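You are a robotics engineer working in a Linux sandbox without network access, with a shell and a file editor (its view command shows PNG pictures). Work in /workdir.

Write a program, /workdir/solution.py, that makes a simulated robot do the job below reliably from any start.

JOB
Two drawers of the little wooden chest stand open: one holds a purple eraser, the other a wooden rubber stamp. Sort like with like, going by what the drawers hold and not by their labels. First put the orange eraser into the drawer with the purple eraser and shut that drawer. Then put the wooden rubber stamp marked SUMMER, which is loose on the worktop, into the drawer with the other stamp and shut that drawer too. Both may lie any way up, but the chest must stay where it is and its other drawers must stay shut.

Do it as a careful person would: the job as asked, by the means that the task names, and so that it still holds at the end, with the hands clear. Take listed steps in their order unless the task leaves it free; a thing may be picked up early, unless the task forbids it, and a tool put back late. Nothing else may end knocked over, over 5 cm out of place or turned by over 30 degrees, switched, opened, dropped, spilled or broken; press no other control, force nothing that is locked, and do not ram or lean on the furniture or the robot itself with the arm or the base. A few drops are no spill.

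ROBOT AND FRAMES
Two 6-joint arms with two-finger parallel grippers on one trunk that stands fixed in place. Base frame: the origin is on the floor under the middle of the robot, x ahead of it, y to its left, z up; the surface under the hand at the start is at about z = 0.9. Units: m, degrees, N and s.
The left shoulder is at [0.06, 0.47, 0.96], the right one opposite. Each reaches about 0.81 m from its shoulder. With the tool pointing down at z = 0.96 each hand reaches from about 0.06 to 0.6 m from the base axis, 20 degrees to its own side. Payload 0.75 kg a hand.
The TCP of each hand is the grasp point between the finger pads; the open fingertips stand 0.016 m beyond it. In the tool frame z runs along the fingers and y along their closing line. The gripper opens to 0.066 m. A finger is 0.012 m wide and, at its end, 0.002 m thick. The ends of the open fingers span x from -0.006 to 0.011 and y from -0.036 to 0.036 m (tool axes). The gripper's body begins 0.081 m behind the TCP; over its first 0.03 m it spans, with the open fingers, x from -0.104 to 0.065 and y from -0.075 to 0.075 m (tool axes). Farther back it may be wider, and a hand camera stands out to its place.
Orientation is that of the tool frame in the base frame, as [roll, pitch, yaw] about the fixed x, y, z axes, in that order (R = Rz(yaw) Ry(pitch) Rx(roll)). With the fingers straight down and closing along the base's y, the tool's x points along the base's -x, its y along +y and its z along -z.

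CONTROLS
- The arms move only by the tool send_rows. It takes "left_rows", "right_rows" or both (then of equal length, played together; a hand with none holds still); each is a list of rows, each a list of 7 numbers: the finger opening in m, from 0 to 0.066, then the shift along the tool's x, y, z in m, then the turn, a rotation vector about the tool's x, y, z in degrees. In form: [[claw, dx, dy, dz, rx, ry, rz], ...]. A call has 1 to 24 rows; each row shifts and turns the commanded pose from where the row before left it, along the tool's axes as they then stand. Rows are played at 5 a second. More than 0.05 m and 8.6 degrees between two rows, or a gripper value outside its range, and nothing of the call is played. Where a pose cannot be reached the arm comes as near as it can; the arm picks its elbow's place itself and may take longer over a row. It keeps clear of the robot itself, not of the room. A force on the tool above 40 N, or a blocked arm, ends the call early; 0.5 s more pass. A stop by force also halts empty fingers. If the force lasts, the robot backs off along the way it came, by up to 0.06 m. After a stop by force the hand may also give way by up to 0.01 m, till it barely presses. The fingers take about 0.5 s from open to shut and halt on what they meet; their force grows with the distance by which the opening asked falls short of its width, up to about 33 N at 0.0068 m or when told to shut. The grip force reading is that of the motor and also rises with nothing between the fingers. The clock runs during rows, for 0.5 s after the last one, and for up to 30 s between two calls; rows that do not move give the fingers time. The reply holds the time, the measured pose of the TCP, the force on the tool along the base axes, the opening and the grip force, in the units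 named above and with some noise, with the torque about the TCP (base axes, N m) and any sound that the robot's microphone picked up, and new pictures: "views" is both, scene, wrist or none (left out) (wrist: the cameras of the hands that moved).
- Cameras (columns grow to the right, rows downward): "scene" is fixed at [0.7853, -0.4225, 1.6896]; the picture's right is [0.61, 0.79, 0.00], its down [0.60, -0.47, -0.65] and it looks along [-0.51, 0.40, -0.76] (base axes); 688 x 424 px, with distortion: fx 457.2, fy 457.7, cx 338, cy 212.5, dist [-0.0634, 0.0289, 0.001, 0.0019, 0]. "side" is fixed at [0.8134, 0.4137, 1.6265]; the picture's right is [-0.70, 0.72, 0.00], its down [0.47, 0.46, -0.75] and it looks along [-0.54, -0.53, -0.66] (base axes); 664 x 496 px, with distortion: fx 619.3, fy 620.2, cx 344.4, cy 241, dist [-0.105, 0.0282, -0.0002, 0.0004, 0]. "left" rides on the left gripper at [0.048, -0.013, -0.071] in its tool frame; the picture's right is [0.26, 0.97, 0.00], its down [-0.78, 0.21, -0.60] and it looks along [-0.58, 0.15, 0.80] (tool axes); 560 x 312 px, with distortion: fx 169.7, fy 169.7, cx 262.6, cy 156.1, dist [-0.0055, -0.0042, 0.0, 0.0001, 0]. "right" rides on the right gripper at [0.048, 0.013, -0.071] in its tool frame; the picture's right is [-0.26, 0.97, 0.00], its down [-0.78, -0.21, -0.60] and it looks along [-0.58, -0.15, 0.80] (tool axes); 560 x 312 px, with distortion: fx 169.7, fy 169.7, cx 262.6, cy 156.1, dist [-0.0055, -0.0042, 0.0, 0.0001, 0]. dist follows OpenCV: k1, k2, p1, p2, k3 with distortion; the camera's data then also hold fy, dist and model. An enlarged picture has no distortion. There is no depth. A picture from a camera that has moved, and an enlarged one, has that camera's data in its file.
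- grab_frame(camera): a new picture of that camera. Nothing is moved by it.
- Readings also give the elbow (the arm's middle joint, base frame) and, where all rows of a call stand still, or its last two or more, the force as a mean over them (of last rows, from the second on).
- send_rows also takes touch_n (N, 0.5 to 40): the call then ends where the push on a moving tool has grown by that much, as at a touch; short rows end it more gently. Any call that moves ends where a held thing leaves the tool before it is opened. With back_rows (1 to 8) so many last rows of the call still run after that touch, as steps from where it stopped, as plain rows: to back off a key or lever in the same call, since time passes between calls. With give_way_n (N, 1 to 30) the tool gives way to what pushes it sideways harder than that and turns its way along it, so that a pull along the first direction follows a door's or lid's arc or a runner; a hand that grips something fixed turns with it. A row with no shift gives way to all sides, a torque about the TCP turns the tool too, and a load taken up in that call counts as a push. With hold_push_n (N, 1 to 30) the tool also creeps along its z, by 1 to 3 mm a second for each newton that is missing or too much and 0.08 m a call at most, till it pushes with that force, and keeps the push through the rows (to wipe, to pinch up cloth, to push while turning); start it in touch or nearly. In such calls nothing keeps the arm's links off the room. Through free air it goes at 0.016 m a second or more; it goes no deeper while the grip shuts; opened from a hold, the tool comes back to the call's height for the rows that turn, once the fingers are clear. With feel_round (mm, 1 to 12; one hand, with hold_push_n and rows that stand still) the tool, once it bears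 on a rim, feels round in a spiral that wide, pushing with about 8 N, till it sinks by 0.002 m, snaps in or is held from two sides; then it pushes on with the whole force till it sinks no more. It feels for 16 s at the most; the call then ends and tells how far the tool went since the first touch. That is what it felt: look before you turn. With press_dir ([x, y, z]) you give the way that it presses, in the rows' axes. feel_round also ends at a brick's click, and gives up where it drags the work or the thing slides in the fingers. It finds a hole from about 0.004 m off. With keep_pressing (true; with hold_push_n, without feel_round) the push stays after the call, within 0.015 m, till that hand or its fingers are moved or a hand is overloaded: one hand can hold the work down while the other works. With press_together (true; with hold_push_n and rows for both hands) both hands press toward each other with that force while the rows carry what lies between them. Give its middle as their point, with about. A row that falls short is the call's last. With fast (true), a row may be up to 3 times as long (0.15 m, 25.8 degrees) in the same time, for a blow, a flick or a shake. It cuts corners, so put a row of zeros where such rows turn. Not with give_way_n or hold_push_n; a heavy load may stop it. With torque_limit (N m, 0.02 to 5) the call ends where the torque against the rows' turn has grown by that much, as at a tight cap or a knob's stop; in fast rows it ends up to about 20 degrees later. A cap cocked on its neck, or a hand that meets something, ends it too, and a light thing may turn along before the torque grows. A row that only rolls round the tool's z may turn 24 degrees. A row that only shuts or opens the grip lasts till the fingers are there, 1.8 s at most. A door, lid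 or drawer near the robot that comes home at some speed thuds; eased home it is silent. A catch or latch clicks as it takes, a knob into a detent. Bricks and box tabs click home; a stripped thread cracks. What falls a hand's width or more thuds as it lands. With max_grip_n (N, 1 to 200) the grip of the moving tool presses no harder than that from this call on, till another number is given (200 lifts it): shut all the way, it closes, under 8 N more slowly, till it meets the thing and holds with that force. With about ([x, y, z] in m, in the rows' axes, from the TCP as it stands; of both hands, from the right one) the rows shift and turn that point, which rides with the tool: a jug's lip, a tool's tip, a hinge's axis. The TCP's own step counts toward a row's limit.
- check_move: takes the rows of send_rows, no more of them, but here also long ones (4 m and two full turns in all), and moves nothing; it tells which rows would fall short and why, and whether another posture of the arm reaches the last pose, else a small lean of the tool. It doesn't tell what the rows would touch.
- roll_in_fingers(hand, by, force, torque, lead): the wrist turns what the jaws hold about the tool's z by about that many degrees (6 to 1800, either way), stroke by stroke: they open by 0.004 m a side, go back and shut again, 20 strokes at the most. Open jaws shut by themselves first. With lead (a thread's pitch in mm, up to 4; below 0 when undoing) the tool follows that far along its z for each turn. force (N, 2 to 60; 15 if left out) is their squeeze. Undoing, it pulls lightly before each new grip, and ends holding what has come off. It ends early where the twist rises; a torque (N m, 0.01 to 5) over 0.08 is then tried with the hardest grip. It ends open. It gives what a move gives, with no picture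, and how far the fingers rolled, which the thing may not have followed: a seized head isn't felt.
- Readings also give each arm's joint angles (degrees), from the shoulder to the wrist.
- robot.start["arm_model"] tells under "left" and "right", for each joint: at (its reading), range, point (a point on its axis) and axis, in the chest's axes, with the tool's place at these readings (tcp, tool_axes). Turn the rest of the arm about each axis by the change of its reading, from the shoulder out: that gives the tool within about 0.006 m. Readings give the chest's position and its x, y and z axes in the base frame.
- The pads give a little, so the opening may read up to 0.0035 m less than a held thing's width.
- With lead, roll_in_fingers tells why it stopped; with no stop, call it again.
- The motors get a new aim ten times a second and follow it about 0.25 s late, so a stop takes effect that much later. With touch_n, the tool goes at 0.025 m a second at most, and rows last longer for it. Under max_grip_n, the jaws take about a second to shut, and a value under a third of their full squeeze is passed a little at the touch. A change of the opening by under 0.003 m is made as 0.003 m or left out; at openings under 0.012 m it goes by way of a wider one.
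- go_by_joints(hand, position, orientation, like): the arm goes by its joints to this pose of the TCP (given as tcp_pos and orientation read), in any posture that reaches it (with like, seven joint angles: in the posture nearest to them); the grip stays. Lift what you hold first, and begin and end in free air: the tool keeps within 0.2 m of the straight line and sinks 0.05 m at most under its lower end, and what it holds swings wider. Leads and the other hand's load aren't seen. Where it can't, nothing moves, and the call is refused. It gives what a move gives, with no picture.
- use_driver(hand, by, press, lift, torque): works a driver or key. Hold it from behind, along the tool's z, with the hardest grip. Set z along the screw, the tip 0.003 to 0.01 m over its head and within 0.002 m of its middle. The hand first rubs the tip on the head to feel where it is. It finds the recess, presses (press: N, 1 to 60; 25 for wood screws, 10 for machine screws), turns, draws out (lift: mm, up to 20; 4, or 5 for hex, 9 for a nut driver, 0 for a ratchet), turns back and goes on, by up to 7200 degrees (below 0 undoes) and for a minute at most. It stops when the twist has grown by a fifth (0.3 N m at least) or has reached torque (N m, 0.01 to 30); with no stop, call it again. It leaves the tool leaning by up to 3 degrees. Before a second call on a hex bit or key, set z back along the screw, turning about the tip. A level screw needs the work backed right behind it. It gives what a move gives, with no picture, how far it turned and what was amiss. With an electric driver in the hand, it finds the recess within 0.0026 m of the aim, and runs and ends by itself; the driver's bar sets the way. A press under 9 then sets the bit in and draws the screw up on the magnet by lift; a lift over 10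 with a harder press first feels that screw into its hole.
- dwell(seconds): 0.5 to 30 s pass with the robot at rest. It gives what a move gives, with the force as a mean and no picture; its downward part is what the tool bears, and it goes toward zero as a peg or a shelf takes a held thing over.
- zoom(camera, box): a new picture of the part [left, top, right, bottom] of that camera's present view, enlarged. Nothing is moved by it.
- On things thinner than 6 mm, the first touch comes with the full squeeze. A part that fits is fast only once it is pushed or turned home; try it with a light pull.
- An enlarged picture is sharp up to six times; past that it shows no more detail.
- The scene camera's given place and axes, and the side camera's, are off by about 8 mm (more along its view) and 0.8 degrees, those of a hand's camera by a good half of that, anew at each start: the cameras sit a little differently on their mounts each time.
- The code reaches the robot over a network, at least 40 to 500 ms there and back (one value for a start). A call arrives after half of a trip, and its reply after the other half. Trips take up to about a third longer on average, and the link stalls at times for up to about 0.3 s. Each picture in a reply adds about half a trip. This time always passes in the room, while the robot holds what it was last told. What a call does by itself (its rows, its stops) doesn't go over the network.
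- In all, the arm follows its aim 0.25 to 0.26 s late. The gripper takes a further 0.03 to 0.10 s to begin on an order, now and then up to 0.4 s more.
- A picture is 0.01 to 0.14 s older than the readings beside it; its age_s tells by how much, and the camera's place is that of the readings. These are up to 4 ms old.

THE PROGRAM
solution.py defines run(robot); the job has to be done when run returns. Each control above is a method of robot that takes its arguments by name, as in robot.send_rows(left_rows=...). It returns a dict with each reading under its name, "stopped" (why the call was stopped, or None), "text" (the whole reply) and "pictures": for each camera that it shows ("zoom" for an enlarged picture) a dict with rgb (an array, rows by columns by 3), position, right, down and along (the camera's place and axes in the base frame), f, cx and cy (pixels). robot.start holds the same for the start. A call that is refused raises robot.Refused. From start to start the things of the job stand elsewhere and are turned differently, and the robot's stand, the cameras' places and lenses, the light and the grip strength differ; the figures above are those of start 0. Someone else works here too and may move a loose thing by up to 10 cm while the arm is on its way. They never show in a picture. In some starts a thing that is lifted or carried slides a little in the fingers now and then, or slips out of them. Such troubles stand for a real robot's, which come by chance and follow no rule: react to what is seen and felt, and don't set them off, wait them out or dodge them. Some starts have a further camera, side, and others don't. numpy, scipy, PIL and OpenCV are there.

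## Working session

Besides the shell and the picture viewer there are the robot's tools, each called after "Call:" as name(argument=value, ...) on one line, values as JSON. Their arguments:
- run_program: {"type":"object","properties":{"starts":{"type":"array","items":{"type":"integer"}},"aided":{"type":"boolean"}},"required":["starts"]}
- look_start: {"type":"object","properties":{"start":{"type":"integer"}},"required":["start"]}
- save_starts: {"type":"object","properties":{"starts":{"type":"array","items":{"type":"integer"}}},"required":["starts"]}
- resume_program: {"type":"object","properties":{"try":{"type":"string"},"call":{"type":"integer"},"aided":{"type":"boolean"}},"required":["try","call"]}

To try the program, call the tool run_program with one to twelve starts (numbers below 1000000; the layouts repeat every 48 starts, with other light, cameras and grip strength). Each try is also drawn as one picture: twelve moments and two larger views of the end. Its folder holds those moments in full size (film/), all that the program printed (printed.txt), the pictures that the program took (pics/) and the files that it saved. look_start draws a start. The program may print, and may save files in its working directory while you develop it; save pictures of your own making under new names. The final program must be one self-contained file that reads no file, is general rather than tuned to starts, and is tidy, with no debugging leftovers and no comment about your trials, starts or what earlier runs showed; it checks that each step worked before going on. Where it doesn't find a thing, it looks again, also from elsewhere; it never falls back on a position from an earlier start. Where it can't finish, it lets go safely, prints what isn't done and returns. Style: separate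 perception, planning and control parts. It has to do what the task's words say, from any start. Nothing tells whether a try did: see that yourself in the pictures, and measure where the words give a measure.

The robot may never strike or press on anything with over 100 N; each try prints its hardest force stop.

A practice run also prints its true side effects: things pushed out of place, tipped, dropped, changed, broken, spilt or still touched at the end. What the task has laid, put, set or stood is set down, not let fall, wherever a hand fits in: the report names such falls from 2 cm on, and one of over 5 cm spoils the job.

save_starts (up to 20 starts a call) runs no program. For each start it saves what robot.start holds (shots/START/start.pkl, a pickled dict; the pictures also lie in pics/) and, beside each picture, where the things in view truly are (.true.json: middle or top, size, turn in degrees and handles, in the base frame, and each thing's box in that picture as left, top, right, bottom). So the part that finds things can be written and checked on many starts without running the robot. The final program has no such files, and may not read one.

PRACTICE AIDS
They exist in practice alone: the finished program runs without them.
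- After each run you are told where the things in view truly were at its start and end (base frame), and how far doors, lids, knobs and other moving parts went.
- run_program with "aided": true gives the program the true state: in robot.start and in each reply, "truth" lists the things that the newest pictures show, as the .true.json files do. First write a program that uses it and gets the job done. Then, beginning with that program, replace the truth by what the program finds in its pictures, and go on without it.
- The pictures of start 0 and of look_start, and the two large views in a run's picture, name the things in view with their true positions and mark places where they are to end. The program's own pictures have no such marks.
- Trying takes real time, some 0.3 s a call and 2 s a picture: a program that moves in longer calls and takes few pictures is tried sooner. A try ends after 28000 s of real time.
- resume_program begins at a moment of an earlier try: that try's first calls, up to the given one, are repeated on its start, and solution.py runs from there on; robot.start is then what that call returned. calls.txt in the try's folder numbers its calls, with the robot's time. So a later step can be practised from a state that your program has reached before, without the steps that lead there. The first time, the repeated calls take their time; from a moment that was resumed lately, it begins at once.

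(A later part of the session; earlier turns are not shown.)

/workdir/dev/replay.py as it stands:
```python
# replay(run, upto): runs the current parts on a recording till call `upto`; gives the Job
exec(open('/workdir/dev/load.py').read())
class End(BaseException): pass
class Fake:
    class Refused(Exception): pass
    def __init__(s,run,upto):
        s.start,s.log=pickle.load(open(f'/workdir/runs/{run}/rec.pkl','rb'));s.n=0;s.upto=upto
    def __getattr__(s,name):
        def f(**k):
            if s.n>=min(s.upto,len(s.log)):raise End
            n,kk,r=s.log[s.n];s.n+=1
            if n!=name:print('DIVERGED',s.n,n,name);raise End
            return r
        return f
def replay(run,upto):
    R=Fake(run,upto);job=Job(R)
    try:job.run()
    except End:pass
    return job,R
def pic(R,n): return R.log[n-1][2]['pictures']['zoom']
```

```bash
cd /workdir; cat dev/wrap.py; sed -n 1,175p parts/20_models.py
```

```text
# ---- dev wrapper ----
import pickle, time, sys, traceback, builtins
np.set_printoptions(suppress=True,linewidth=200,precision=1)
_LOG=open('log.txt','w')
def _p(*a):builtins.print(*a,file=_LOG,flush=True)
def print(*a):
    _p('>>',*a);builtins.print(*a)
class _Rec:
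    def __init__(s,r):s.r=r;s.start=r.start;s.Refused=r.Refused;s.log=[];s.truth={};s.note(r.start)
    def note(s,x):
        for t in x.get('truth') or []:
            n=t['name']
            if n=='eraser':
                if 'purple' not in s.truth and t['centre'][2]>.95 and len(s.log)<25:s.truth['purple']=t
                p=s.truth.get('purple')
                if p and abs(t['centre'][1]-p['centre'][1])<.004 and abs(t['centre'][2]-.964)<.002 and abs(abs(t['yaw'])-90)<8 and t['centre'][0]>p['centre'][0]-.006:n='purple'
            s.truth[n]=t
    def __getattr__(s,n):
        def f(**k):
            try:x=getattr(s.r,n)(**k)
            except s.Refused as e:
                s.log.append((n,k,str(e)));_p('   REFUSED',n,e);raise
            s.log.append((n,k,x));s.note(x)
            if n=='send_rows':
                if x['stopped']:_p('   STOP call',len(s.log),x['stopped'],x['left_force'],x['right_force'])
                snd=[l for l in x['text'].split('\n') if any(w in l for w in('sound','heard','reach','short','thud','click'))]
                if snd:_p('   TEXT',len(s.log),snd)
            return x
        return f
_N=[0];_TN={'orange eraser':'eraser','purple eraser':'purple','SUMMER stamp':'summer stamp','other stamp':'school stamp'}
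def _terr(thing,frame):
    t=_R.truth.get(_TN[thing.name]);c=_R.truth.get('trim chest')
    if t is None or c is None or frame is None or _J[0].chest is None:return ''
    C=pose(c['centre'])@turn('z',c['yaw']+90)@shift(-.055,0,-.052);f=C@inverse(_J[0].chest.frame)@frame
    return f" ERR {(f[:3,3]-t['centre'])*1000} yaw{(heading(f)-t['yaw']+90)%180-90:.0f} T({t['tilt']})"
def _draw(ft,fit,name):
    v=ft.view;im=v.rgb[...,::-1].astype(np.uint8).copy();im[v.blocked>0]=im[v.blocked>0]//2+np.array([40,0,0],np.uint8)
    P,N,K=ft.samples(fit.frame)
    if len(P):
        U=v.pixels(carry(fit.frame,P));o,s=ft.edges_near(U,N,K,2)
        for u,a,b in zip(U,o,s):cv2.circle(im,tuple(int(x) for x in np.rint(u)),1,(0,200,0) if b and abs(a)<1 else (0,0,255),-1)
    cv2.imwrite(f'{name}.jpg',im)
_fits=[]
_ob=Fitter.best
def _best(self,*a):
    f=_ob(self,*a);_fits.append((self,f));return f
Fitter.best=_best
def _fmt(x):
    if isinstance(x,Chest):return f'chest {_fmt(x.frame)} out {np.array(x.out)*1000}'
    if isinstance(x,Fit):return f'fit {x.share:.2f}/{x.count:.0f}'
    if isinstance(x,np.ndarray) and x.shape==(4,4):return f'{x[:3,3]*1000} rpy{Rotation.from_matrix(x[:3,:3]).as_euler("xyz",degrees=True).round()}'
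    if isinstance(x,dict):return str({getattr(k,"name",k):_fmt(v) for k,v in x.items()})
    if isinstance(x,tuple):return ' '.join(_fmt(v) for v in x)
    if isinstance(x,(Arm,Camera,Thing)):return getattr(x,'hand',None) or x.name
    if isinstance(x,np.ndarray):return str(np.where(np.abs(x)<.1,x*1000,x))
    if isinstance(x,float):return f'{x:.4f}'
    return str(x) if isinstance(x,(int,bool,np.bool_,np.integer,str,type(None))) else ''
def _perc(name):
    g=globals()[name]
    def f(*a,**k):
        n=len(_fits);cam=a[0] if isinstance(a[0],Camera) else None;tip=lambda:cam.frame@(inverse(cam.mount)@pose(Gripper.TIP) if hasattr(cam,'mount') else np.eye(4));b=tip() if cam else None
        r=g(*a,**k);s='';e=''
        if len(_fits)>n:
            ft,fit=max(_fits[n:],key=lambda p:p[1].merit);_N[0]+=1;tag=f'f{_N[0]:03d}_{name}';_draw(ft,fit,tag)
            s=f'f{_N[0]} mk {fit.marks:.2f} sh {fit.share:.2f} n {fit.count:.0f} su {fit.surprise:.1f}';del _fits[n:];c=tip() if cam else None
            if cam and name!='find_held':s+=f' corr {(c-b)[:3,3]*1000} {gap(b,c)[1]/DEG:.1f}'
        if name=='follow_chest':e=' '+_fmt(a[2].frame)
        if name=='find_thing':e=_terr(a[2],r)
        if name in('find_in_drawer','find_tumbled'):e=_terr(a[1],r)
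        if name=='find_tumbled':pickle.dump(dict(views=[(dict(rgb=v.rgb.astype(np.uint8),f=v.f,cx=v.centre[0]+.5,cy=v.centre[1]+.5),v.frame,v.blocked) for v in a[0]],thing=a[1].name,chest=(a[2].frame,a[2].out),column=a[3],others=[(t.name,F) for t,F in a[4]],truth=dict(_R.truth)),open(f'tumbled_{len(_R.log)}.pkl','wb'))
        if name=='find_again':e=_terr(a[1],r)
        if name=='find_held' and r is not None:e=_terr(a[2],cam.arm.tool@r)
        if name=='drawer_out':e=' T'+str([round(t['now']*1000) for n,t in sorted(((n,t) for n,t in _R.truth.items() if 'now' in t and t['centre'][2]>.95),key=lambda p:p[1]['centre'][1])])+' chest'+str(_R.truth.get('trim chest',{}).get('centre'))
        _p(f'  [{len(_R.log)}] {name} {cam.name if cam else ""} {s} ->',_fmt(r)+e);return r
    globals()[name]=f
for _n in('find_chest','register','find_thing','find_again','find_in_drawer','find_tumbled','find_held','drawer_out','follow_chest'):_perc(_n)
def _step(cls,name,show=False):
    if not hasattr(cls,name):return
    g=getattr(cls,name)
    def f(self,*a,**k):
        if not show:_p(f'[{len(_R.log)}] {name}',' '.join(_fmt(x) for x in a))
        r=g(self,*a,**k)
        if show:_p(f'[{len(_R.log)}] {name} ->',_fmt(r))
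        return r
    setattr(cls,name,f)
for _n in('inspect','glance','locate','lower','pick','set_down','put_in','let_go','look_after_release','drag','search_drawer','shut'):_step(Job,_n)
_step(Job,'plan_pick',True);_step(HandCamera,'find_mount',True)
def _plan(name):
    g=globals()[name]
    def f(*a,**k):
        r=g(*a,**k);_p(f'  {name} {r[0]:.1f}',_fmt(r[1]));return r
    globals()[name]=f
for _n in('plan_stowing','plan_release','plan_staging','plan_push','plan_drag'):_plan(_n)
_ol=Arm.line
def _line(self,tool,*a,**k):
    _ol(self,tool,*a,**k);_p(f'    [{len(_R.log)}] line e{(carry(self.tool,Gripper.TIP[None])-carry(tool,Gripper.TIP[None]))[0]*1000} F{np.round(self.reply[self.hand+"_force"])} w{self.width*1000:.1f} b{self.joints[2]/DEG:.0f}')
Arm.line=_line
def _tr():
    c=_R.truth.get('trim chest')
    if c is None:return ''
    d=[round(t['now']*1000,1) for n,t in sorted(((n,t) for n,t in _R.truth.items() if 'now' in t and t['centre'][2]>.94),key=lambda p:p[1]['centre'][1])]
    return f"T{d[:2]} ch{np.array(c['centre'])*1000} y{c['yaw']:.0f} t{c['tilt']}"
_op=Arm.push
def _push(self,a,b,F,st):
    _op(self,a,b,F,st);_p(f'    [{len(_R.log)}] push',_tr(),'ff',F,'e',(self.tool-b)[:3,3]*1000,'F',np.array(self.reply[self.hand+'_force']),f'w{self.width*1000:.1f}')
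Arm.push=_push
_J=[None];_oi=Job.__init__
def _init(self,r):_J[0]=self;_oi(self,r)
Job.__init__=_init
_run=run
def run(robot):
    global _R
    _R=_Rec(robot);t=time.process_time()
    try:_run(_R)
    except Exception:_p(traceback.format_exc());raise
    finally:
        pickle.dump((robot.start,_R.log),open('rec.pkl','wb'));print('cpu',round(time.process_time()-t),'calls',len(_R.log))
# =============================================================================
# Models: the shapes of the chest, the things and the hand
# =============================================================================

class Shape:
    """Solid boxes and the straight edges that show on them.

    An edge is (start, end, lit) or (start, end, lit, radius). lit points from the edge into the
    brighter face, and is zero where that isn't known. A rounded edge is given by its axis, with lit
    pointing into the body; it shows only in the outline.
    A mark is (quality, start, end, across): a border on a face, with more of a quality (see View) one step across it
    than one step back.
    """

    def __init__(self, boxes, edges, step, marks=()):
        self.boxes = np.array(boxes, float).reshape(-1, 2, 3)
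        self.marks = [(quality, np.linspace(start, end, 16)[:, None] + np.outer([0.5, 1, 1.5, -0.5, -1, -1.5], across))
                      for quality, start, end, across in marks]
        rows = []
        for start, end, lit, *radius in edges:
            span = np.subtract(end, start)
            count = max(2, int(np.linalg.norm(span) / step))
            rows += [[*(start + span * (k + 0.5) / count), *unit(span), *unit(lit), sum(radius)] for k in range(count)]
        self.points, self.tangents, self.lit, self.radii = np.split(np.array(rows), [3, 6, 9], axis=1)

    def seen_from(self, eye):
        """The edge points that show from this place, with their tangents and lit sides."""
        outward = unit(np.cross(self.tangents, self.points - eye))
        outward *= -np.sign((outward * self.lit).sum(1, keepdims=True))
        points = self.points + self.radii * outward
        lit = np.where(self.radii > 0, -outward, self.lit)
        keep = ray_depth(eye, points - eye, shrunk(self.boxes, 0.2 * MM)) > 1
        keep &= (lit * self.lit).sum(1) >= 0.7 * (self.radii[:, 0] > 0)
        return points[keep], self.tangents[keep], lit[keep]


def rounded_edges(box, radius):
    """The twelve edges of a box with rounded edges."""
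    core = shrunk(box, radius)
    corners = box_corners(core)
    return [(a, b, np.sign(core.mean(0) - a) * (a == b), radius)
            for i, a in enumerate(corners) for b in corners[:i] if (a == b).sum() == 2]


def box_edges(box):
    """The twelve edges of a box whose top is its brightest face."""
    (x0, y0, z0), (x1, y1, z1) = box
    ring = [(x0, y0), (x1, y0), (x1, y1), (x0, y1)]
    edges = []
    for a, b in zip(ring, ring[1:] + ring[:1]):
        inward = unit([a[1] - b[1], b[0] - a[0], 0])
        edges += [((*a, z1), (*b, z1), inward), ((*a, z0), (*b, z0), UP), ((*a, z0), (*a, z1), (0, 0, 0))]
    return edges


def rectangle_marks(quality, half_x, half_y, z, across):
    """The four borders of a level rectangle, given in mm, that has more of a quality inside."""
    ring = np.array([(-half_x, -half_y, z), (half_x, -half_y, z), (half_x, half_y, z), (-half_x, half_y, z)]) * MM
    return [(quality, 0.9 * a + 0.1 * b, 0.1 * a + 0.9 * b, across * MM * np.cross(UP, unit(b - a)))
            for a, b in zip(ring, np.roll(ring, -1, 0))]


class Chest:
    """The chest. Its frame lies mid-front at its foot, with x into it and z up."""

    BODY = np.array([[0, -120, 0], [110, 120, 104]]) * MM
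    COLUMNS = np.array([-78.67, 0.0, 78.67]) * MM      # the drawers' middles along y
    HALF, WALL, TRAVEL, LENGTH = 36 * MM, 3 * MM, 75 * MM, 102 * MM
    BOTTOM, FLOOR, RIM, CEILING = 55 * MM, 58 * MM, 98 * MM, 100 * MM
    SHUT, KNOB_OPENING = 1.5 * MM, 34 * MM             # how far a shut drawer may stand out; the fingers round a knob
    LABEL_HALF, LABEL_Z = 22 * MM, np.array([82, 94]) * MM
    ROW_PITCH, KNOB_Z, KNOB_RADIUS, KNOB_LENGTH = 50 * MM, 70 * MM, 7 * MM, 17 * MM

    def __init__(self, frame, out):
        self.frame = frame
        self.out = list(out)                           # how far each top drawer stands out

    def with_out(self, column, out):
        return Chest(self.frame, self.out[:column] + [out] + self.out[column + 1:])

    def corners(self, margin=0.0, column=None):
        """The corners of the whole chest, or of a top drawer when open, in the base frame."""
        box = np.array([(-self.TRAVEL, *self.BODY[0, 1:]), self.BODY[1]])
        if column is not None:
            box = self.with_out(column, self.TRAVEL).drawer_box(column)
        return carry(self.frame, box_corners(shrunk(box, -margin)))

    def drawer_box(self, column):
        """The part of a top drawer that stands out."""
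        y = self.COLUMNS[column]
        return np.array([(-self.out[column], y - self.HALF, self.BOTTOM), (0, y + self.HALF, self.RIM)])

    def drawer_boards(self, column):
        y, front = self.COLUMNS[column], -self.out[column]
        back, inner = front + self.LENGTH, self.HALF - self.WALL
        return [((front, y - self.HALF, self.BOTTOM), (front + self.WALL, y + self.HALF, self.RIM)),
                ((front, y - self.HALF, self.BOTTOM), (back, y - inner, self.RIM)),
                ((front, y + inner, self.BOTTOM), (back, y + self.HALF, self.RIM)),
                ((front, y - self.HALF, self.BOTTOM), (back, y + self.HALF, self.FLOOR))]

    def knob_box(self, column, top_row=True):
        y, r = self.COLUMNS[column], self.KNOB_RADIUS
        front, z = (-self.out[column], self.KNOB_Z) if top_row else (0, self.KNOB_Z - self.ROW_PITCH)
        return (front - self.KNOB_LENGTH, y - r, z - r), (front, y + r, z + r)

    def drawer_edges(self, column):
        y, front = self.COLUMNS[column], -self.out[column]
        if self.out[column] < 4 * MM:
            return self.front_edges(y, front, 0)
        w, i, behind, rim, low = self.HALF, self.HALF - self.WALL, front + self.WALL, self.RIM, self.BOTTOM
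        edges = [((front, y - w, rim), (front, y + w, rim), (1, 0, 0)),
                 ((behind, y - i, rim), (behind, y + i, rim), (-1, 0, 0)),
                 ((front, y - w, low), (front, y + w, low), UP)]
        for s in (-1, 1):
            edges += [((front, y + s * w, rim), (0, y + s * w, rim), (0, -s, 0)),
                      ((behind, y + s * i, rim), (0, y + s * i, rim), (0, s, 0)),
                      ((front, y + s * w, low), (0, y + s * w, low), UP),
                      ((front, y + s * w, low), (front, y + s * w, rim), (0, 0, 0))]
        return edges

    def front_edges(self, y, x, drop):
        w, low, top = self.HALF, self.BOTTOM - drop, self.RIM - drop
        return [((x, y - w, top), (x, y + w, top), -UP), ((x, y - w, low), (x, y + w, low), UP),
                ((x, y - w, low), (x, y - w, top), (0, 1, 0)), ((x, y + w, low), (x, y + w, top), (0, -1, 0))]

    def solids(self, hollow=False):
        """Its boxes. Hollow, its body is the top board alone."""
        boxes = [np.array([(*self.BODY[0, :2], self.CEILING), self.BODY[1]]) if hollow else self.BODY]
        for column in range(3):
            boxes += [self.knob_box(column), self.knob_box(column, top_row=False)]
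            if self.out[column] > 1 * MM:
                boxes += self.drawer_boards(column)
        return boxes

    def holds(self, column, points):
        """Whether these points lie inside a top drawer, low enough for it to shut."""
        x, y, z = carry(inverse(self.frame), points).T
        inside = x.min() > -self.out[column] - MM and np.abs(y - self.COLUMNS[column]).max() < self.HALF + MM
        return inside and self.BOTTOM - MM < z.min() and z.max() < self.CEILING - MM

    def shape(self):
        edges = box_edges(self.BODY)
        for column, y in enumerate(self.COLUMNS):
            edges += self.drawer_edges(column) + self.front_edges(y, 0, self.ROW_PITCH)
        return Shape(self.solids(), edges, 5 * MM)


class Thing:
    """A small block. Its frame lies in its middle, with x along its length."""

    ROUNDING = 2 * MM

    def __init__(self, name, half, shape, rolls, coloured, colour):
        self.name, self.half, self.shape = name, np.array(half) * MM, shape
        self.rests = [turn("x", roll) for roll in rolls]               # the ways in which it can lie
        self.coloured, self.colour = np.array(coloured) * MM, colour   # the part that it is known by
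        self.symmetric = self.coloured[:, 0].mean() == 0               # whether its two ends look alike
        self.corners = box_corners(self.box())

    def box(self, margin=0.0):
        return shrunk([-self.half, self.half], -margin)

    def resting(self, turned):
        """This turn of it, raised so that it just touches the height zero."""
        return shift(z=-carry(turned, self.corners)[:, 2].min()) @ turned

    def uprights(self, frame):
        """The turns about its length that bring its y near to level and its z not far below."""
        rolls = turn("x", np.arange(4) * 90)
        _, y, z = (frame @ rolls)[:, 2, :3].T
        return rolls[(np.abs(y) < 0.75) & (z > -0.5)]


def eraser_shape(colour):
    sleeve = np.array([[-29.8, -11.1, -6], [8.3, 11.1, 6]]) * MM
```

View /workdir/runs/025_start290/f064_find_in_drawer.jpg

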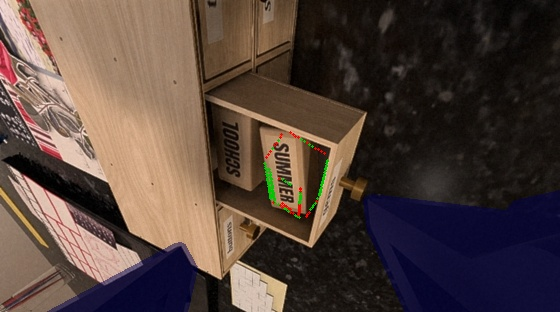

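View /workdir/runs/025_start290/f062_find_in_drawer.jpg

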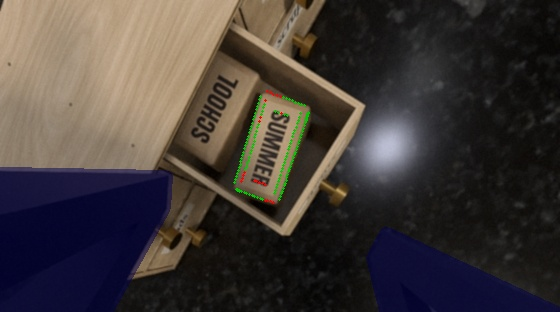

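```bash
cd /workdir; sed -n 88,146p runs/025_start290/log.txt | cut -c1-220; sed -n 115,200p parts/40_search.py
```

```text
  [84] follow_chest scene  -> True [546.  -14.7 900. ] rpy[ 0.  0. -0.]
    [85] push T[7.3, 75.0] ch[602.   2. 952.] y-90 t0 ff [  3.5  -0.  -12. ] e [ 1.9 -0.5 -0.3] F [-12.8  -9.5  10.1] w13.0
  [86] register scene f39 mk 0.50 sh 0.82 n 365 su 0.1 corr [ 0. -0.  0.] 0.0 -> True
  [86] follow_chest scene  -> True [546.  -14.6 900. ] rpy[ 0.  0. -0.]
   TEXT 87 ['heard: thud']
    [87] push T[-0.0, 75.0] ch[603.   2. 952.] y-90 t0 ff [  3.5  -0.  -12. ] e [ 1.8 -0.6 -0.5] F [-15.2 -11.9   8.3] w13.0
  [88] register scene f40 mk 0.50 sh 0.82 n 366 su 0.3 corr [-0.1 -0.   0. ] 0.0 -> True
  [88] follow_chest scene  -> True [546.7 -14.3 900. ] rpy[ 0.  0. -0.]
    [89] push T[-0.0, 75.0] ch[604.   3. 952.] y-90 t0 ff [  3.5  -0.  -12. ] e [ 0.8 -0.1 -0.4] F [-15.8 -12.2   8.9] w13.0
  [90] register scene f41 mk 0.50 sh 0.81 n 363 su 0.3 corr [-0.1 -0.  -0. ] 0.0 -> True
  [90] follow_chest scene  -> True [547.8 -13.9 900. ] rpy[ 0.  0. -0.]
    [91] push T[0.0, 75.0] ch[605.   2. 952.] y-90 t0 ff [ 2.7 -0.   0. ] e [ 0.6 -1.   0. ] F [-11.1  -9.8  -0.3] w13.0
    [93] line e[-1.2 -1.6  0. ] F[13. 13. -2.] w33.8 b76
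  [95] register right f42 mk 0.50 sh 0.80 n 174 su 0.2 corr [-1.8  0.2 -0.2] 0.4 -> True
  [95] follow_chest right  -> True [547.7 -13.9 900. ] rpy[ 0.  0. -0.]
  [96] register right f43 mk 0.50 sh 0.84 n 100 su 0.5 corr [0.  0.  0.4] 0.1 -> True
  [96] follow_chest right  -> True [547.6 -13.8 900. ] rpy[ 0.  0. -0.]
  [96] drawer_out   -> 0 T[0, 75, 0] chest[0.605, 0.002, 0.952]
>> Done: shut the purple eraser's drawer
[96] glance 
  [98] register side f44 mk 0.50 sh 0.89 n 335 su 2.4 corr [-0.6 -0.4  0. ] 0.1 -> True
  [103] find_thing side f45 mk 0.97 sh 0.38 n 61 su 2.5 corr [0. 0. 0.] 0.0 -> None
  [104] register scene f46 mk 0.50 sh 0.78 n 387 su 1.9 corr [1.2 2.  0.2] 0.2 -> True
  [106] find_thing scene f47 mk 0.86 sh 0.59 n 96 su 1.8 corr [ 0.1 -0.  -0.3] 0.0 -> [348.3 198.9 913.1] rpy[-0. -0. 57.] ERR [ 0.2 -0.7  0.1] yaw-0 T(0)
  [107] register scene f48 mk 0.50 sh 0.79 n 392 su 0.9 corr [0.4 0.6 0.3] 0.0 -> True
  plan_stowing 0.4 [-31.7  16.5]
  plan_stowing 0.2 [-51.5  -6.6]
  plan_stowing 0.4 [-32.6  18.6]
  plan_stowing 1.0 [-31.1  11.5]
[108] plan_pick -> left  [-31.7  16.5] None
[108] pick SUMMER stamp left  [-31.7  16.5]
  [110] find_again left f49 mk 0.96 sh 0.77 n 125 su 1.1 corr [-0.4  4.1 -1.5] 1.4 -> [345.9 214.5 913.1] rpy[-0. -0. 58.] ERR [-2.3 14.9  0.1] yaw1 T(0)
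    [111] line e[ 1.2 -1.4  0.9] F[  9. -15.   0.] w46.0 b84
  [112] find_again left f50 mk 0.90 sh 0.79 n 128 su 0.4 corr [ 0.3 -0.5  1. ] 0.1 -> [346.6 214.6 913. ] rpy[-0. -0. 58.] ERR [-1.6 15.   0. ] yaw0 T(0)
    [113] line e[-0.7 -0.6 -0.6] F[ 0. -3.  5.] w46.0 b89
    [115] line e[-0.4 -0.7  0.3] F[  1.   2. -10.] w26.8 b87
    [116] line e[-0.  -0.9 -0.8] F[ 1.  1. -9.] w26.8 b79
[116] put_in other stamp
  [117] find_held left f51 mk 0.97 sh 0.62 n 78 su 0.7 -> [18.6 -0.5  8.8] rpy[179. -32. 180.] ERR [-1.1 14.2  0.2] yaw1 T(0)
  plan_release 1.1 [-37.8  -0.  -89.6 -21.5   3.2   5.2]
  [120] find_held left f52 mk 0.91 sh 0.65 n 82 su 0.2 -> [18.1 -0.4  9.6] rpy[179. -32. 180.] ERR [ 0.2 17.5 -1.4] yaw1 T(21)
  [121] register left f53 mk 0.50 sh 0.58 n 96 su 2.0 corr [ -1.4 -15.3   4.8] 1.3 -> True
[121] lower  [-37.8  -0.  -89.6 -21.5   3.2   5.2]
    [122] line e[ 0.6 -0.4  0. ] F[-22.  15.  -8.] w26.8 b34
  [123] find_held left f54 mk 0.84 sh 0.68 n 86 su 0.1 -> [18.1 -0.4  9.7] rpy[179. -32. 180.] ERR [-2.2  3.6  1.1] yaw0 T(23)
  [124] register left f55 mk 0.50 sh 0.74 n 52 su 1.4 corr [ 2.  -2.9  0.2] 0.3 -> True
    [125] line e[ 0.3  0.1 -2.2] F[ 26. -19.   5.] w26.8 b37
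    [126] line e[-0.6  0.3  0.6] F[ 26. -17.   5.] w26.8 b39
  [127] find_held left f56 mk 0.81 sh 0.64 n 81 su 0.2 -> [18.1 -0.4  9.8] rpy[180. -31. 180.] ERR [0.7 0.2 1.5] yaw0 T(22)
  [128] register left f57 mk 0.50 sh 0.74 n 63 su 0.8 corr [-0.1  0.7 -0.2] 0.1 -> True
    [129] line e[ 0.3  0.3 -0.2] F[-20.  16.  -5.] w26.8 b39
    [130] line e[ 0.2  0.  -1.7] F[ 5. -3.  6.] w26.8 b43
  [131] find_held left f58 mk 0.96 sh 0.58 n 66 su 0.3 -> [18.1 -0.5  9.6] rpy[179. -32. 180.] ERR [0.3 1.1 1.5] yaw-0 T(22)
  [132] register left f59 mk 0.50 sh 0.66 n 77 su 1.6 corr [-0.3 -0.1 -0.9] 0.2 -> True
    [133] line e[-0.5 -0.1  0.2] F[ 18. -12.   1.] w26.8 b43
    [134] line e[ 0.1  0.5 -0.9] F[0. 0. 4.] w26.8 b46
  [135] register left f60 mk 0.50 sh 0.60 n 36 su 0.4 corr [0. 0. 0.] 0.0 -> False
[135] let_go 0.0320
    [137] line e[ 2.4  1.1 -0.3] F[-22.  16.  -8.] w31.7 b36
            return Chest(camera.learn(view, fit, chest.frame, loose), chest.out)
    return None


def register(camera, view, chest, hidden=None, loose=FIRM):
    """Corrects the camera's belief and a loose chest's place by its edges in a view; tells if they were found."""
    spread = camera.spread
    for doubt in (1, 9):
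        camera.spread = spread * doubt
        fit = camera.fitter(view, chest.shape(), chest.frame, loose, hidden=hidden).best(300)
        if fit.share > 0.42 and fit.count > 40:
            chest.frame = camera.learn(view, fit, chest.frame, loose)
            return True
    camera.spread = spread
    return False


def borne_out(fit, marks, share):
    """Whether enough of a thing's marks and edges show."""
    return fit.count > 28 and fit.marks > marks and fit.share > max(share, 1.12 - fit.marks)


def fit_thing(camera, view, thing, chest, frames, loose, marks):
    """The pose of a thing on the worktop near one of these, as the camera learns from it; or None."""
    hidden = view.behind(chest.frame, chest.solids())
    fits = [(camera.fitter(view, thing.shape, frame, loose, hidden=hidden).best(150), frame) for frame in frames]
    found = max((pair for pair in fits if borne_out(pair[0], marks, 0.5)), key=lambda pair: pair[0].merit, default=None)
    return camera.learn(view, *found, MOVABLE) if found else None


def ways_to_lie(thing, frame, z):
    """The poses in which a thing can lie at the height z with its coloured part where this pose has it."""
    middle = shift(thing.coloured[:, 0].mean())
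    flat = shift(*(frame @ middle)[:2, 3], z) @ turn("z", heading(frame))
    turns = turn("z", [0, 30, -30] if thing.symmetric else np.arange(0, 360, 45))
    return [flat @ way @ inverse(middle) @ thing.resting(rest) for rest in thing.rests for way in turns]


def find_thing(camera, view, thing, chest, area, z):
    """The pose of a thing that lies at the height z anywhere in an area of the view; or None."""
    loose = ((0.3, 0.3, 10), (5, 5, 0.3))
    for rough in thing_candidates(view, thing, chest, area, z):
        close = camera.look(carry(rough, box_corners(thing.box(0.03))))
        for frame in thing_candidates(close, thing, chest, area_round(rough, 0.04), z)[:1]:
            found = fit_thing(camera, close, thing, chest, ways_to_lie(thing, frame, z), loose, marks=0.66)
            if found is not None:
                return found
    return None


def find_again(camera, thing, chest, frame, loose):
    """The pose of a thing that lay within some mm and degrees of this one; or None."""
    view = camera.look(carry(frame, box_corners(thing.box(0.02 + 2 * loose * MM))))
    if not on_worktop(frame):
        return find_in_drawer(view, thing, chest, [frame], ((2, 2, 2), (1.5, 1.5, 1)), marks=0.45)
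    return fit_thing(camera, view, thing, chest, [frame], ((0.3, 0.3, loose), (loose, loose, 0.3)), marks=0.45)


def fit_in_drawer(view, thing, chest, frame, loose, starts=150):
    """A thing's fit near a pose in a drawer, in a view that has been corrected by the chest."""
    into_view, hidden = inverse(view.frame), view.behind(chest.frame, chest.solids(hollow=True))
    ways = twist_map(into_view) @ freedom(pose(frame[:3, 3]), *loose)
    return Fitter(view, thing.shape, into_view @ frame, ways, hidden, dark_ground=False).best(starts)


def has_room(thing, frame, chest, others):
    """Whether a thing in this pose touches the chest or one of the other things, and reaches into none of them."""
    core = box_grid(thing.box(-3 * MM), (9, 5, 3))
    return -0.5 < Room(chest, others, hollow=True).distance(frame[None], core)[0] < 8


def find_in_drawer(view, thing, chest, frames, loose, others=(), marks=0.6):
    """The pose of a thing that lies in a drawer, near one of these; or None."""
    fits = [fit_in_drawer(view, thing, chest, frame, loose) for frame in frames]
    fits = [fit for fit in fits if borne_out(fit, marks, 0.33)]
    fits = [fit for fit in fits if has_room(thing, view.frame @ fit.frame, chest, others)]
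    return view.frame @ max(fits, key=lambda fit: fit.merit).frame if fits else None


def find_tumbled(views, thing, chest, column, others):
    """The pose of a thing that has fallen into a drawer, as two or more of these views bear it out; or None."""
    def agreed(frame):
        fits = []
        for view in 2 * views:
            fits.append(fit_in_drawer(view, thing, chest, frame, ((2.5, 2.5, 2.5), (1.5, 1.5, 1.5)), 20))
            if borne_out(fits[-1], 0.45, 0.4):
```

```bash
cd /workdir; cat dev/smoke.py; cat parts/30_fit.py
```

```text
# runs the built solution.py on a recording, as a smoke test
import sys,os,pickle,runpy
src=open('/workdir/dev/replay.py').read();exec(src[src.index('class End'):src.index('def replay')])
os.makedirs('/tmp/smoke',exist_ok=True);os.chdir('/tmp/smoke')
try:runpy.run_path('/workdir/solution.py')['run'](Fake(sys.argv[1],int(sys.argv[2])))
except End:pass
# =============================================================================
# Perception: fitting a shape's edges to a picture
# =============================================================================

class View:
    """An undistorted picture and the pose that its camera is believed to have."""

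    BINS = 24                                          # directions of an edge, from dark to bright

    def __init__(self, picture, frame=None):
        self.rgb = np.asarray(picture["rgb"], np.float32)
        self.smooth = cv2.GaussianBlur(self.rgb, (0, 0), 0.6)
        self.f, self.centre = picture["f"], np.array([picture["cx"], picture["cy"]]) - 0.5
        self.size = np.array(self.rgb.shape[1::-1])
        self.frame = camera_frame(picture) if frame is None else frame
        self.blocked = np.zeros(self.rgb.shape[:2], np.uint8)
        light = 16 * np.sqrt(self.rgb.mean(2))
        warmth = np.clip(128 + 1.2 * (self.rgb[..., 0] - self.rgb[..., 2]) - 100, 0, 255)
        self.channels = cv2.GaussianBlur(np.dstack([light, warmth]), (0, 0), 0.7)
        self._lines, self._qualities = None, {}

    def pixels(self, points):
        """Where points given in the camera's frame show."""
        return self.centre + self.f * points[..., :2] / np.maximum(points[..., 2:], 1e-3)

    def project(self, points):
        return self.pixels(carry(inverse(self.frame), points))

    def rays(self, pixels):
        """The lines of sight through pixels, in the camera's frame."""
        flat = (np.asarray(pixels, float) - self.centre) / self.f
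        return np.concatenate([flat, np.ones_like(flat[..., :1])], -1)

    def index(self, pixels):
        whole = np.clip(np.rint(pixels), 0, self.size - 1).astype(int)
        return whole[..., 1], whole[..., 0]

    def free(self, pixels, border=3):
        inside = np.all((pixels >= border) & (pixels < self.size - border), -1)
        return inside & (self.blocked[self.index(pixels)] == 0)

    def outline(self, points):
        """The convex outline of points given in the camera's frame."""
        pixels = np.clip(self.pixels(np.c_[points[:, :2], np.maximum(points[:, 2], 5 * MM)]), -2e4, 2e4)
        return cv2.convexHull(np.rint(pixels).astype(np.int32))

    def block(self, points, margin):
        """Leaves out what lies behind the hull of these points (camera's frame), and a margin round it."""
        hull = self.outline(points)
        cv2.fillConvexPoly(self.blocked, hull, 1)
        cv2.polylines(self.blocked, [hull], True, 1, max(1, int(2 * margin * self.f)))

    def behind(self, frame, boxes):
        """A test of points in the camera's frame: whether these boxes, given in a frame, hide them."""
        local = inverse(frame) @ self.frame
        return lambda points: ray_depth(local[:3, 3], carry(local, points) - local[:3, 3], boxes) < 1

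    def between_pixels(self, picture, pixels):
        """A one-channel picture's values at these places."""
        return map_coordinates(picture, [pixels[..., 1], pixels[..., 0]], order=1, mode="nearest")

    def warmth(self):
        red, _, blue = np.moveaxis(self.smooth, 2, 0)
        return (red - blue) / (red + blue + 10)

    def likeness(self, colour):
        """How much each pixel looks like "wood", "red", "orange" or "purple", from 0 to 1."""
        red, green, blue = np.moveaxis(self.smooth, 2, 0)
        warmth, hue = self.warmth(), (green - blue) / np.maximum(red - blue, 1)
        if colour == "wood":
            return (ramp(warmth, 0.04, 0.1) * ramp(warmth, 0.55, 0.42) * ramp(red, 60, 100)
                    * ramp(hue, 0.25, 0.4) * ramp(hue, 1.3, 1.1))
        if colour == "red":
            return ramp((red - green) / (red + green + 10), 0.1, 0.22) * ramp(hue, 0.4, 0.25) * ramp(hue, -0.6, -0.3)
        if colour == "orange":
            glare = ramp(red, 235, 253)
            return (ramp(warmth + 0.18 * glare, 0.26, 0.4) * ramp(red, 70, 110)
                    * ramp(hue, 0.1, 0.2) * ramp(hue - 0.1 * glare, 0.68, 0.55))
        return (ramp((blue - green) / (blue + green + 10), 0.06, 0.16) * ramp(blue, 15, 30)
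                * ramp((red - green) / (red + green + 10), 0, 0.08) * ramp(warmth, 0.3, 0.2))

    def quality(self, name):
        """A measure for each pixel that rises by one or more from plain wood or rubber to "ink", "glow" or a colour."""
        if name not in self._qualities:
            if name == "ink":
                self._qualities[name] = -np.log(self.smooth[..., 2] + 5) / 0.3
            elif name == "glow":
                self._qualities[name] = np.log(np.maximum(self.smooth[..., 0] - self.smooth[..., 2], 0) + 15) / 0.3
            else:
                self._qualities[name] = 1.8 * self.likeness(name)
        return self._qualities[name]

    def lines(self):
        """The straight edges, as (normal, offset); and by direction and pixel the nearest one and its distance."""
        if self._lines is None:
            detector = cv2.createLineSegmentDetector()
            found = [detector.detect(np.clip(c, 0, 255).astype(np.uint8))[0] for c in np.moveaxis(self.channels, 2, 0)]
            ends = np.concatenate([np.zeros((0, 2, 2))] + [s.reshape(-1, 2, 2) for s in found if s is not None])
            ends = ends[np.linalg.norm(ends[:, 1] - ends[:, 0], axis=1) > 9]
            along = unit(ends[:, 1] - ends[:, 0])
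            normals = np.c_[along[:, 1], -along[:, 0]]
            angles = np.arctan2(normals[:, 1], normals[:, 0])
            nearest = np.zeros((self.BINS,) + self.blocked.shape, np.int16)
            distance = np.full(nearest.shape, 1e3, np.float32)
            for k in range(self.BINS):
                drawn = np.zeros(self.blocked.shape, np.int32)
                for i in np.flatnonzero(np.cos(angles - 2 * np.pi * k / self.BINS) > np.cos(15 * DEG)):
                    cv2.line(drawn, *(tuple(int(round(v)) for v in end) for end in ends[i]), int(i) + 1)
                drawn[self.blocked > 0] = 0
                if drawn.any():
                    distance[k], labels = cv2.distanceTransformWithLabels(
                        (drawn == 0).astype(np.uint8), cv2.DIST_L2, 5, labelType=cv2.DIST_LABEL_PIXEL)
                    nearest[k] = drawn[drawn > 0][labels - 1]
            lines = np.r_[[[1.0, 0, 0]], np.c_[normals, (normals * ends[:, 0]).sum(1)]]
            self._lines = lines, nearest, distance
        return self._lines


def camera_frame(picture):
    axes = np.column_stack([picture["right"], picture["down"], picture["along"]])
    return pose(picture["position"], Rotation.from_matrix(axes).as_matrix())


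class Fit:
    """A shape's pose in a camera's frame, and how well the picture bears it out."""

    def __init__(self, frame, share=0.0, count=0, marks=0.0, spread=np.eye(6), surprise=np.inf):
        self.frame, self.spread = frame, spread
        self.share, self.count = share, count          # of the edge points in view, those that were found
        self.marks = marks                             # near 1 if the marks show, 0.5 if hidden, near 0 if missing
        self.surprise = surprise                       # how far it lies from the guess, in spreads
        self.merit = share * np.sqrt(count) * (0.5 + marks)


class Fitter:
    """Finds a shape's pose in the camera's frame near a guess, within the given freedom.

    hidden tells which points something else hides. On a dark ground, the shape is the bright side of its outline.
    """

    def __init__(self, view, shape, guess, ways, hidden=None, dark_ground=True):
        self.view, self.shape, self.guess, self.hidden, self.dark_ground = view, shape, guess, hidden, dark_ground
        self.pivot = guess[:3, 3]
        ways = np.r_[ways[:3], ways[3:] + np.cross(ways[:3].T, self.pivot).T]
        self.ways = np.linalg.cholesky(ways @ ways.T + 1e-12 * np.eye(6))

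    def frames(self, x):
        twist = x @ self.ways.T
        return pose(self.pivot + twist[..., 3:], exp_rotation(twist[..., :3]) @ self.guess[:3, :3])

    def samples(self, frame):
        """The edge points in view, their normals in the picture (toward the bright side), and if that side is known."""
        view, shape = self.view, self.shape
        eye = inverse(frame)[:3, 3]
        points, tangents, lit = shape.seen_from(eye)
        seen = carry(frame, points)
        pixels = view.pixels(seen)
        keep = (seen[:, 2] > 0.02) & view.free(pixels)
        if self.hidden is not None:
            keep &= ~self.hidden(seen)
        points, pixels = points[keep], pixels[keep]
        along = unit(view.pixels(carry(frame, points + MM * tangents[keep])) - pixels)
        normals = np.c_[-along[:, 1], along[:, 0]]
        side = ((view.pixels(carry(frame, points + MM * lit[keep])) - pixels) * normals).sum(1)
        known = np.abs(side) > 1e-3
        solid = [np.isfinite(ray_depth(eye, view.rays(pixels + s * normals) @ frame[:3, :3], shape.boxes))
                 for s in (1.5, -1.5)]
        rim = solid[0] != solid[1]
        side = np.where(rim, np.where(solid[0], 1, -1), np.where(side < 0, -1, 1))
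        return points, normals * side[:, None], np.where(rim, self.dark_ground, known)

    def marks(self, frames):
        """How well the shape's marks show in each of these poses.

        What is hidden in the first one is left out, and a mark on the shape's border counts only in its outline.
        """
        view, eye, core = self.view, inverse(frames[0])[:3, 3], shrunk(self.shape.boxes, 0.2 * MM)
        total, weight = np.full(len(frames), 0.15), 0.3
        for quality, points in self.shape.marks:
            seen = carry(frames, points.reshape(-1, 3))
            pixels = view.pixels(seen).reshape(len(frames), -1, 6, 2)
            shown = view.free(pixels[0]).all(1) & (np.linalg.norm(pixels[0, :, 1] - pixels[0, :, 4], axis=1) > 2)
            shown &= ray_depth(eye, points[:, 1] - eye, core) > 1
            if box_distance(points[8, 4], core) > 2 * MM:
                shown &= np.isinf(ray_depth(eye, points[:, 4] - eye, core))
            if self.hidden is not None and shown.any():
                shown &= ~self.hidden(seen[0, 2::6]) & ~self.hidden(seen[0, 5::6])
            if shown.any():
                normal = unit(np.cross(points[-1, 0] - points[0, 0], points[0, 1] - points[0, 0]))
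                size = shown.mean() * ramp(abs(normal @ unit(eye - points[8, 0])), 0.1, 0.3)
                values = view.between_pixels(view.quality(quality), pixels[:, shown]).mean(1)
                total += size * np.clip((values[:, :3] - values[:, 3:]).mean(1), -1, 1)
                weight += size
        return total / weight

    def step(self, x, seen, normals, errors, weights):
        """One Gauss-Newton step for each start x; also gives the information matrix."""
        flat = np.concatenate([normals, -(normals * seen[..., :2]).sum(-1, keepdims=True) / seen[..., 2:]], -1)
        by_point = self.view.f * flat / seen[..., 2:]
        lever = seen - self.frames(x)[..., None, :3, 3]
        slope = np.concatenate([np.cross(lever, by_point), by_point], -1) @ self.ways
        weighted = np.swapaxes(slope * weights[..., None], -1, -2)
        information = weighted @ slope + np.eye(6)
        return x - np.linalg.solve(information, weighted @ errors[..., None] + x[..., None])[..., 0], information

    def search(self, starts, keep=4):
        """Pulls many random starts onto the picture's straight edges; gives the best distinct results."""
        view = self.view
        points, normals, known = self.samples(self.guess)
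        if len(points) < 8:
            return []
        rng = np.random.default_rng(0)
        chosen = rng.permutation(len(points))[:160]
        points, normals, known = points[chosen], normals[chosen], known[chosen]
        bins = np.rint(np.arctan2(normals[:, 1], normals[:, 0]) / (2 * np.pi) * view.BINS).astype(int) % view.BINS
        other = np.where(known, bins, (bins + view.BINS // 2) % view.BINS)
        lines, nearest, distance = view.lines()
        x = rng.normal(size=(starts, 6)) * np.linspace(0, 1.5, starts)[:, None]
        for reach in (12, 9, 7, 5, 4, 3, 2.5, 2, 1.5, 1.5):
            seen = carry(self.frames(x), points)
            seen[..., 2] = np.maximum(seen[..., 2], 0.01)
            pixels = view.pixels(seen)
            row, column = view.index(pixels)
            best = np.where(distance[bins, row, column] <= distance[other, row, column], bins, other)
            line = lines[nearest[best, row, column]]
            errors = (line[..., :2] * pixels).sum(-1) - line[..., 2]
            misses = np.maximum(np.abs(errors), distance[best, row, column] - 1)
            weights = view.free(pixels) / (1 + (misses / reach) ** 2) ** 2
            x = self.step(x, seen, line[..., :2], errors, weights / reach ** 2 * 2)[0]
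        results = []
        for k in np.argsort(0.002 * (x ** 2).sum(1) - weights.mean(1) - 0.4 * self.marks(self.frames(x))):
            if all(np.abs(pixels[k] - pixels[j]).mean() > 1.0 for j in results):
                results.append(k)
                if len(results) == keep:
                    break
        return x[results]

    def edges_near(self, pixels, normals, known, reach):
        """For each point, how far along its normal the picture's edge lies, and whether there is one."""
        offsets = np.arange(-reach - 1, reach + 1.01, 0.5)
        along = np.c_[-normals[:, 1], normals[:, 0]]
        profile = 0
        for aside in (-2, -1, 0, 1, 2):
            at = ((pixels + aside * along)[:, None] + offsets[:, None] * normals[:, None]).astype(np.float32)
            profile = profile + cv2.remap(self.view.channels, at[..., 0], at[..., 1], cv2.INTER_LINEAR) / 5
        rise = profile[:, 2:] - profile[:, :-2]
        rise = np.where(known[:, None, None], rise, np.abs(rise)).max(-1)
        before, middle, after = rise[:, :-2], rise[:, 1:-1], rise[:, 2:]
        peaks = np.where((middle >= before) & (middle > after), middle, 0)
        k = (peaks / (1 + (offsets[2:-2] / reach) ** 2)).argmax(1)
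        a, b, c = (np.take_along_axis(v, k[:, None], 1)[:, 0] for v in (before, middle, after))
        strong = np.take_along_axis(peaks, k[:, None], 1)[:, 0] > 3.0
        return offsets[2:-2][k] + 0.25 * (a - c) / np.minimum(a - 2 * b + c, -1e-6) * strong, strong

    def refine(self, x, reaches=(3, 2.5, 2, 2)):
        """Fits the edges to a fraction of a pixel, starting from x."""
        for reach in reaches:
            frame = self.frames(x)
            points, normals, known = self.samples(frame)
            if len(points) < 8:
                return Fit(frame)
            pixels = self.view.pixels(carry(frame, points))
            offsets, strong = self.edges_near(pixels, normals, known, reach)
            goals = (pixels * normals).sum(1) + offsets
            for _ in range(3):
                seen = carry(self.frames(x), points)
                errors = (self.view.pixels(seen) * normals).sum(1) - goals
                weights = strong / (1 + (errors / (0.4 * reach)) ** 2) ** 2
                x, information = self.step(x, seen, normals, errors, weights)
        frame = self.frames(x)
        ways = np.r_[self.ways[:3], self.ways[3:] - np.cross(self.ways[:3].T, frame[:3, 3]).T]
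        spread = ways @ np.linalg.inv(information) @ ways.T
        return Fit(frame, weights.mean(), weights.sum(), self.marks(frame[None])[0], spread, np.linalg.norm(x))

    def best(self, starts=200):
        fits = [self.refine(x) for x in [np.zeros(6), *self.search(starts)]]
        return max(fits, key=lambda fit: fit.share + 0.4 * fit.marks - 0.002 * fit.surprise ** 2)
```

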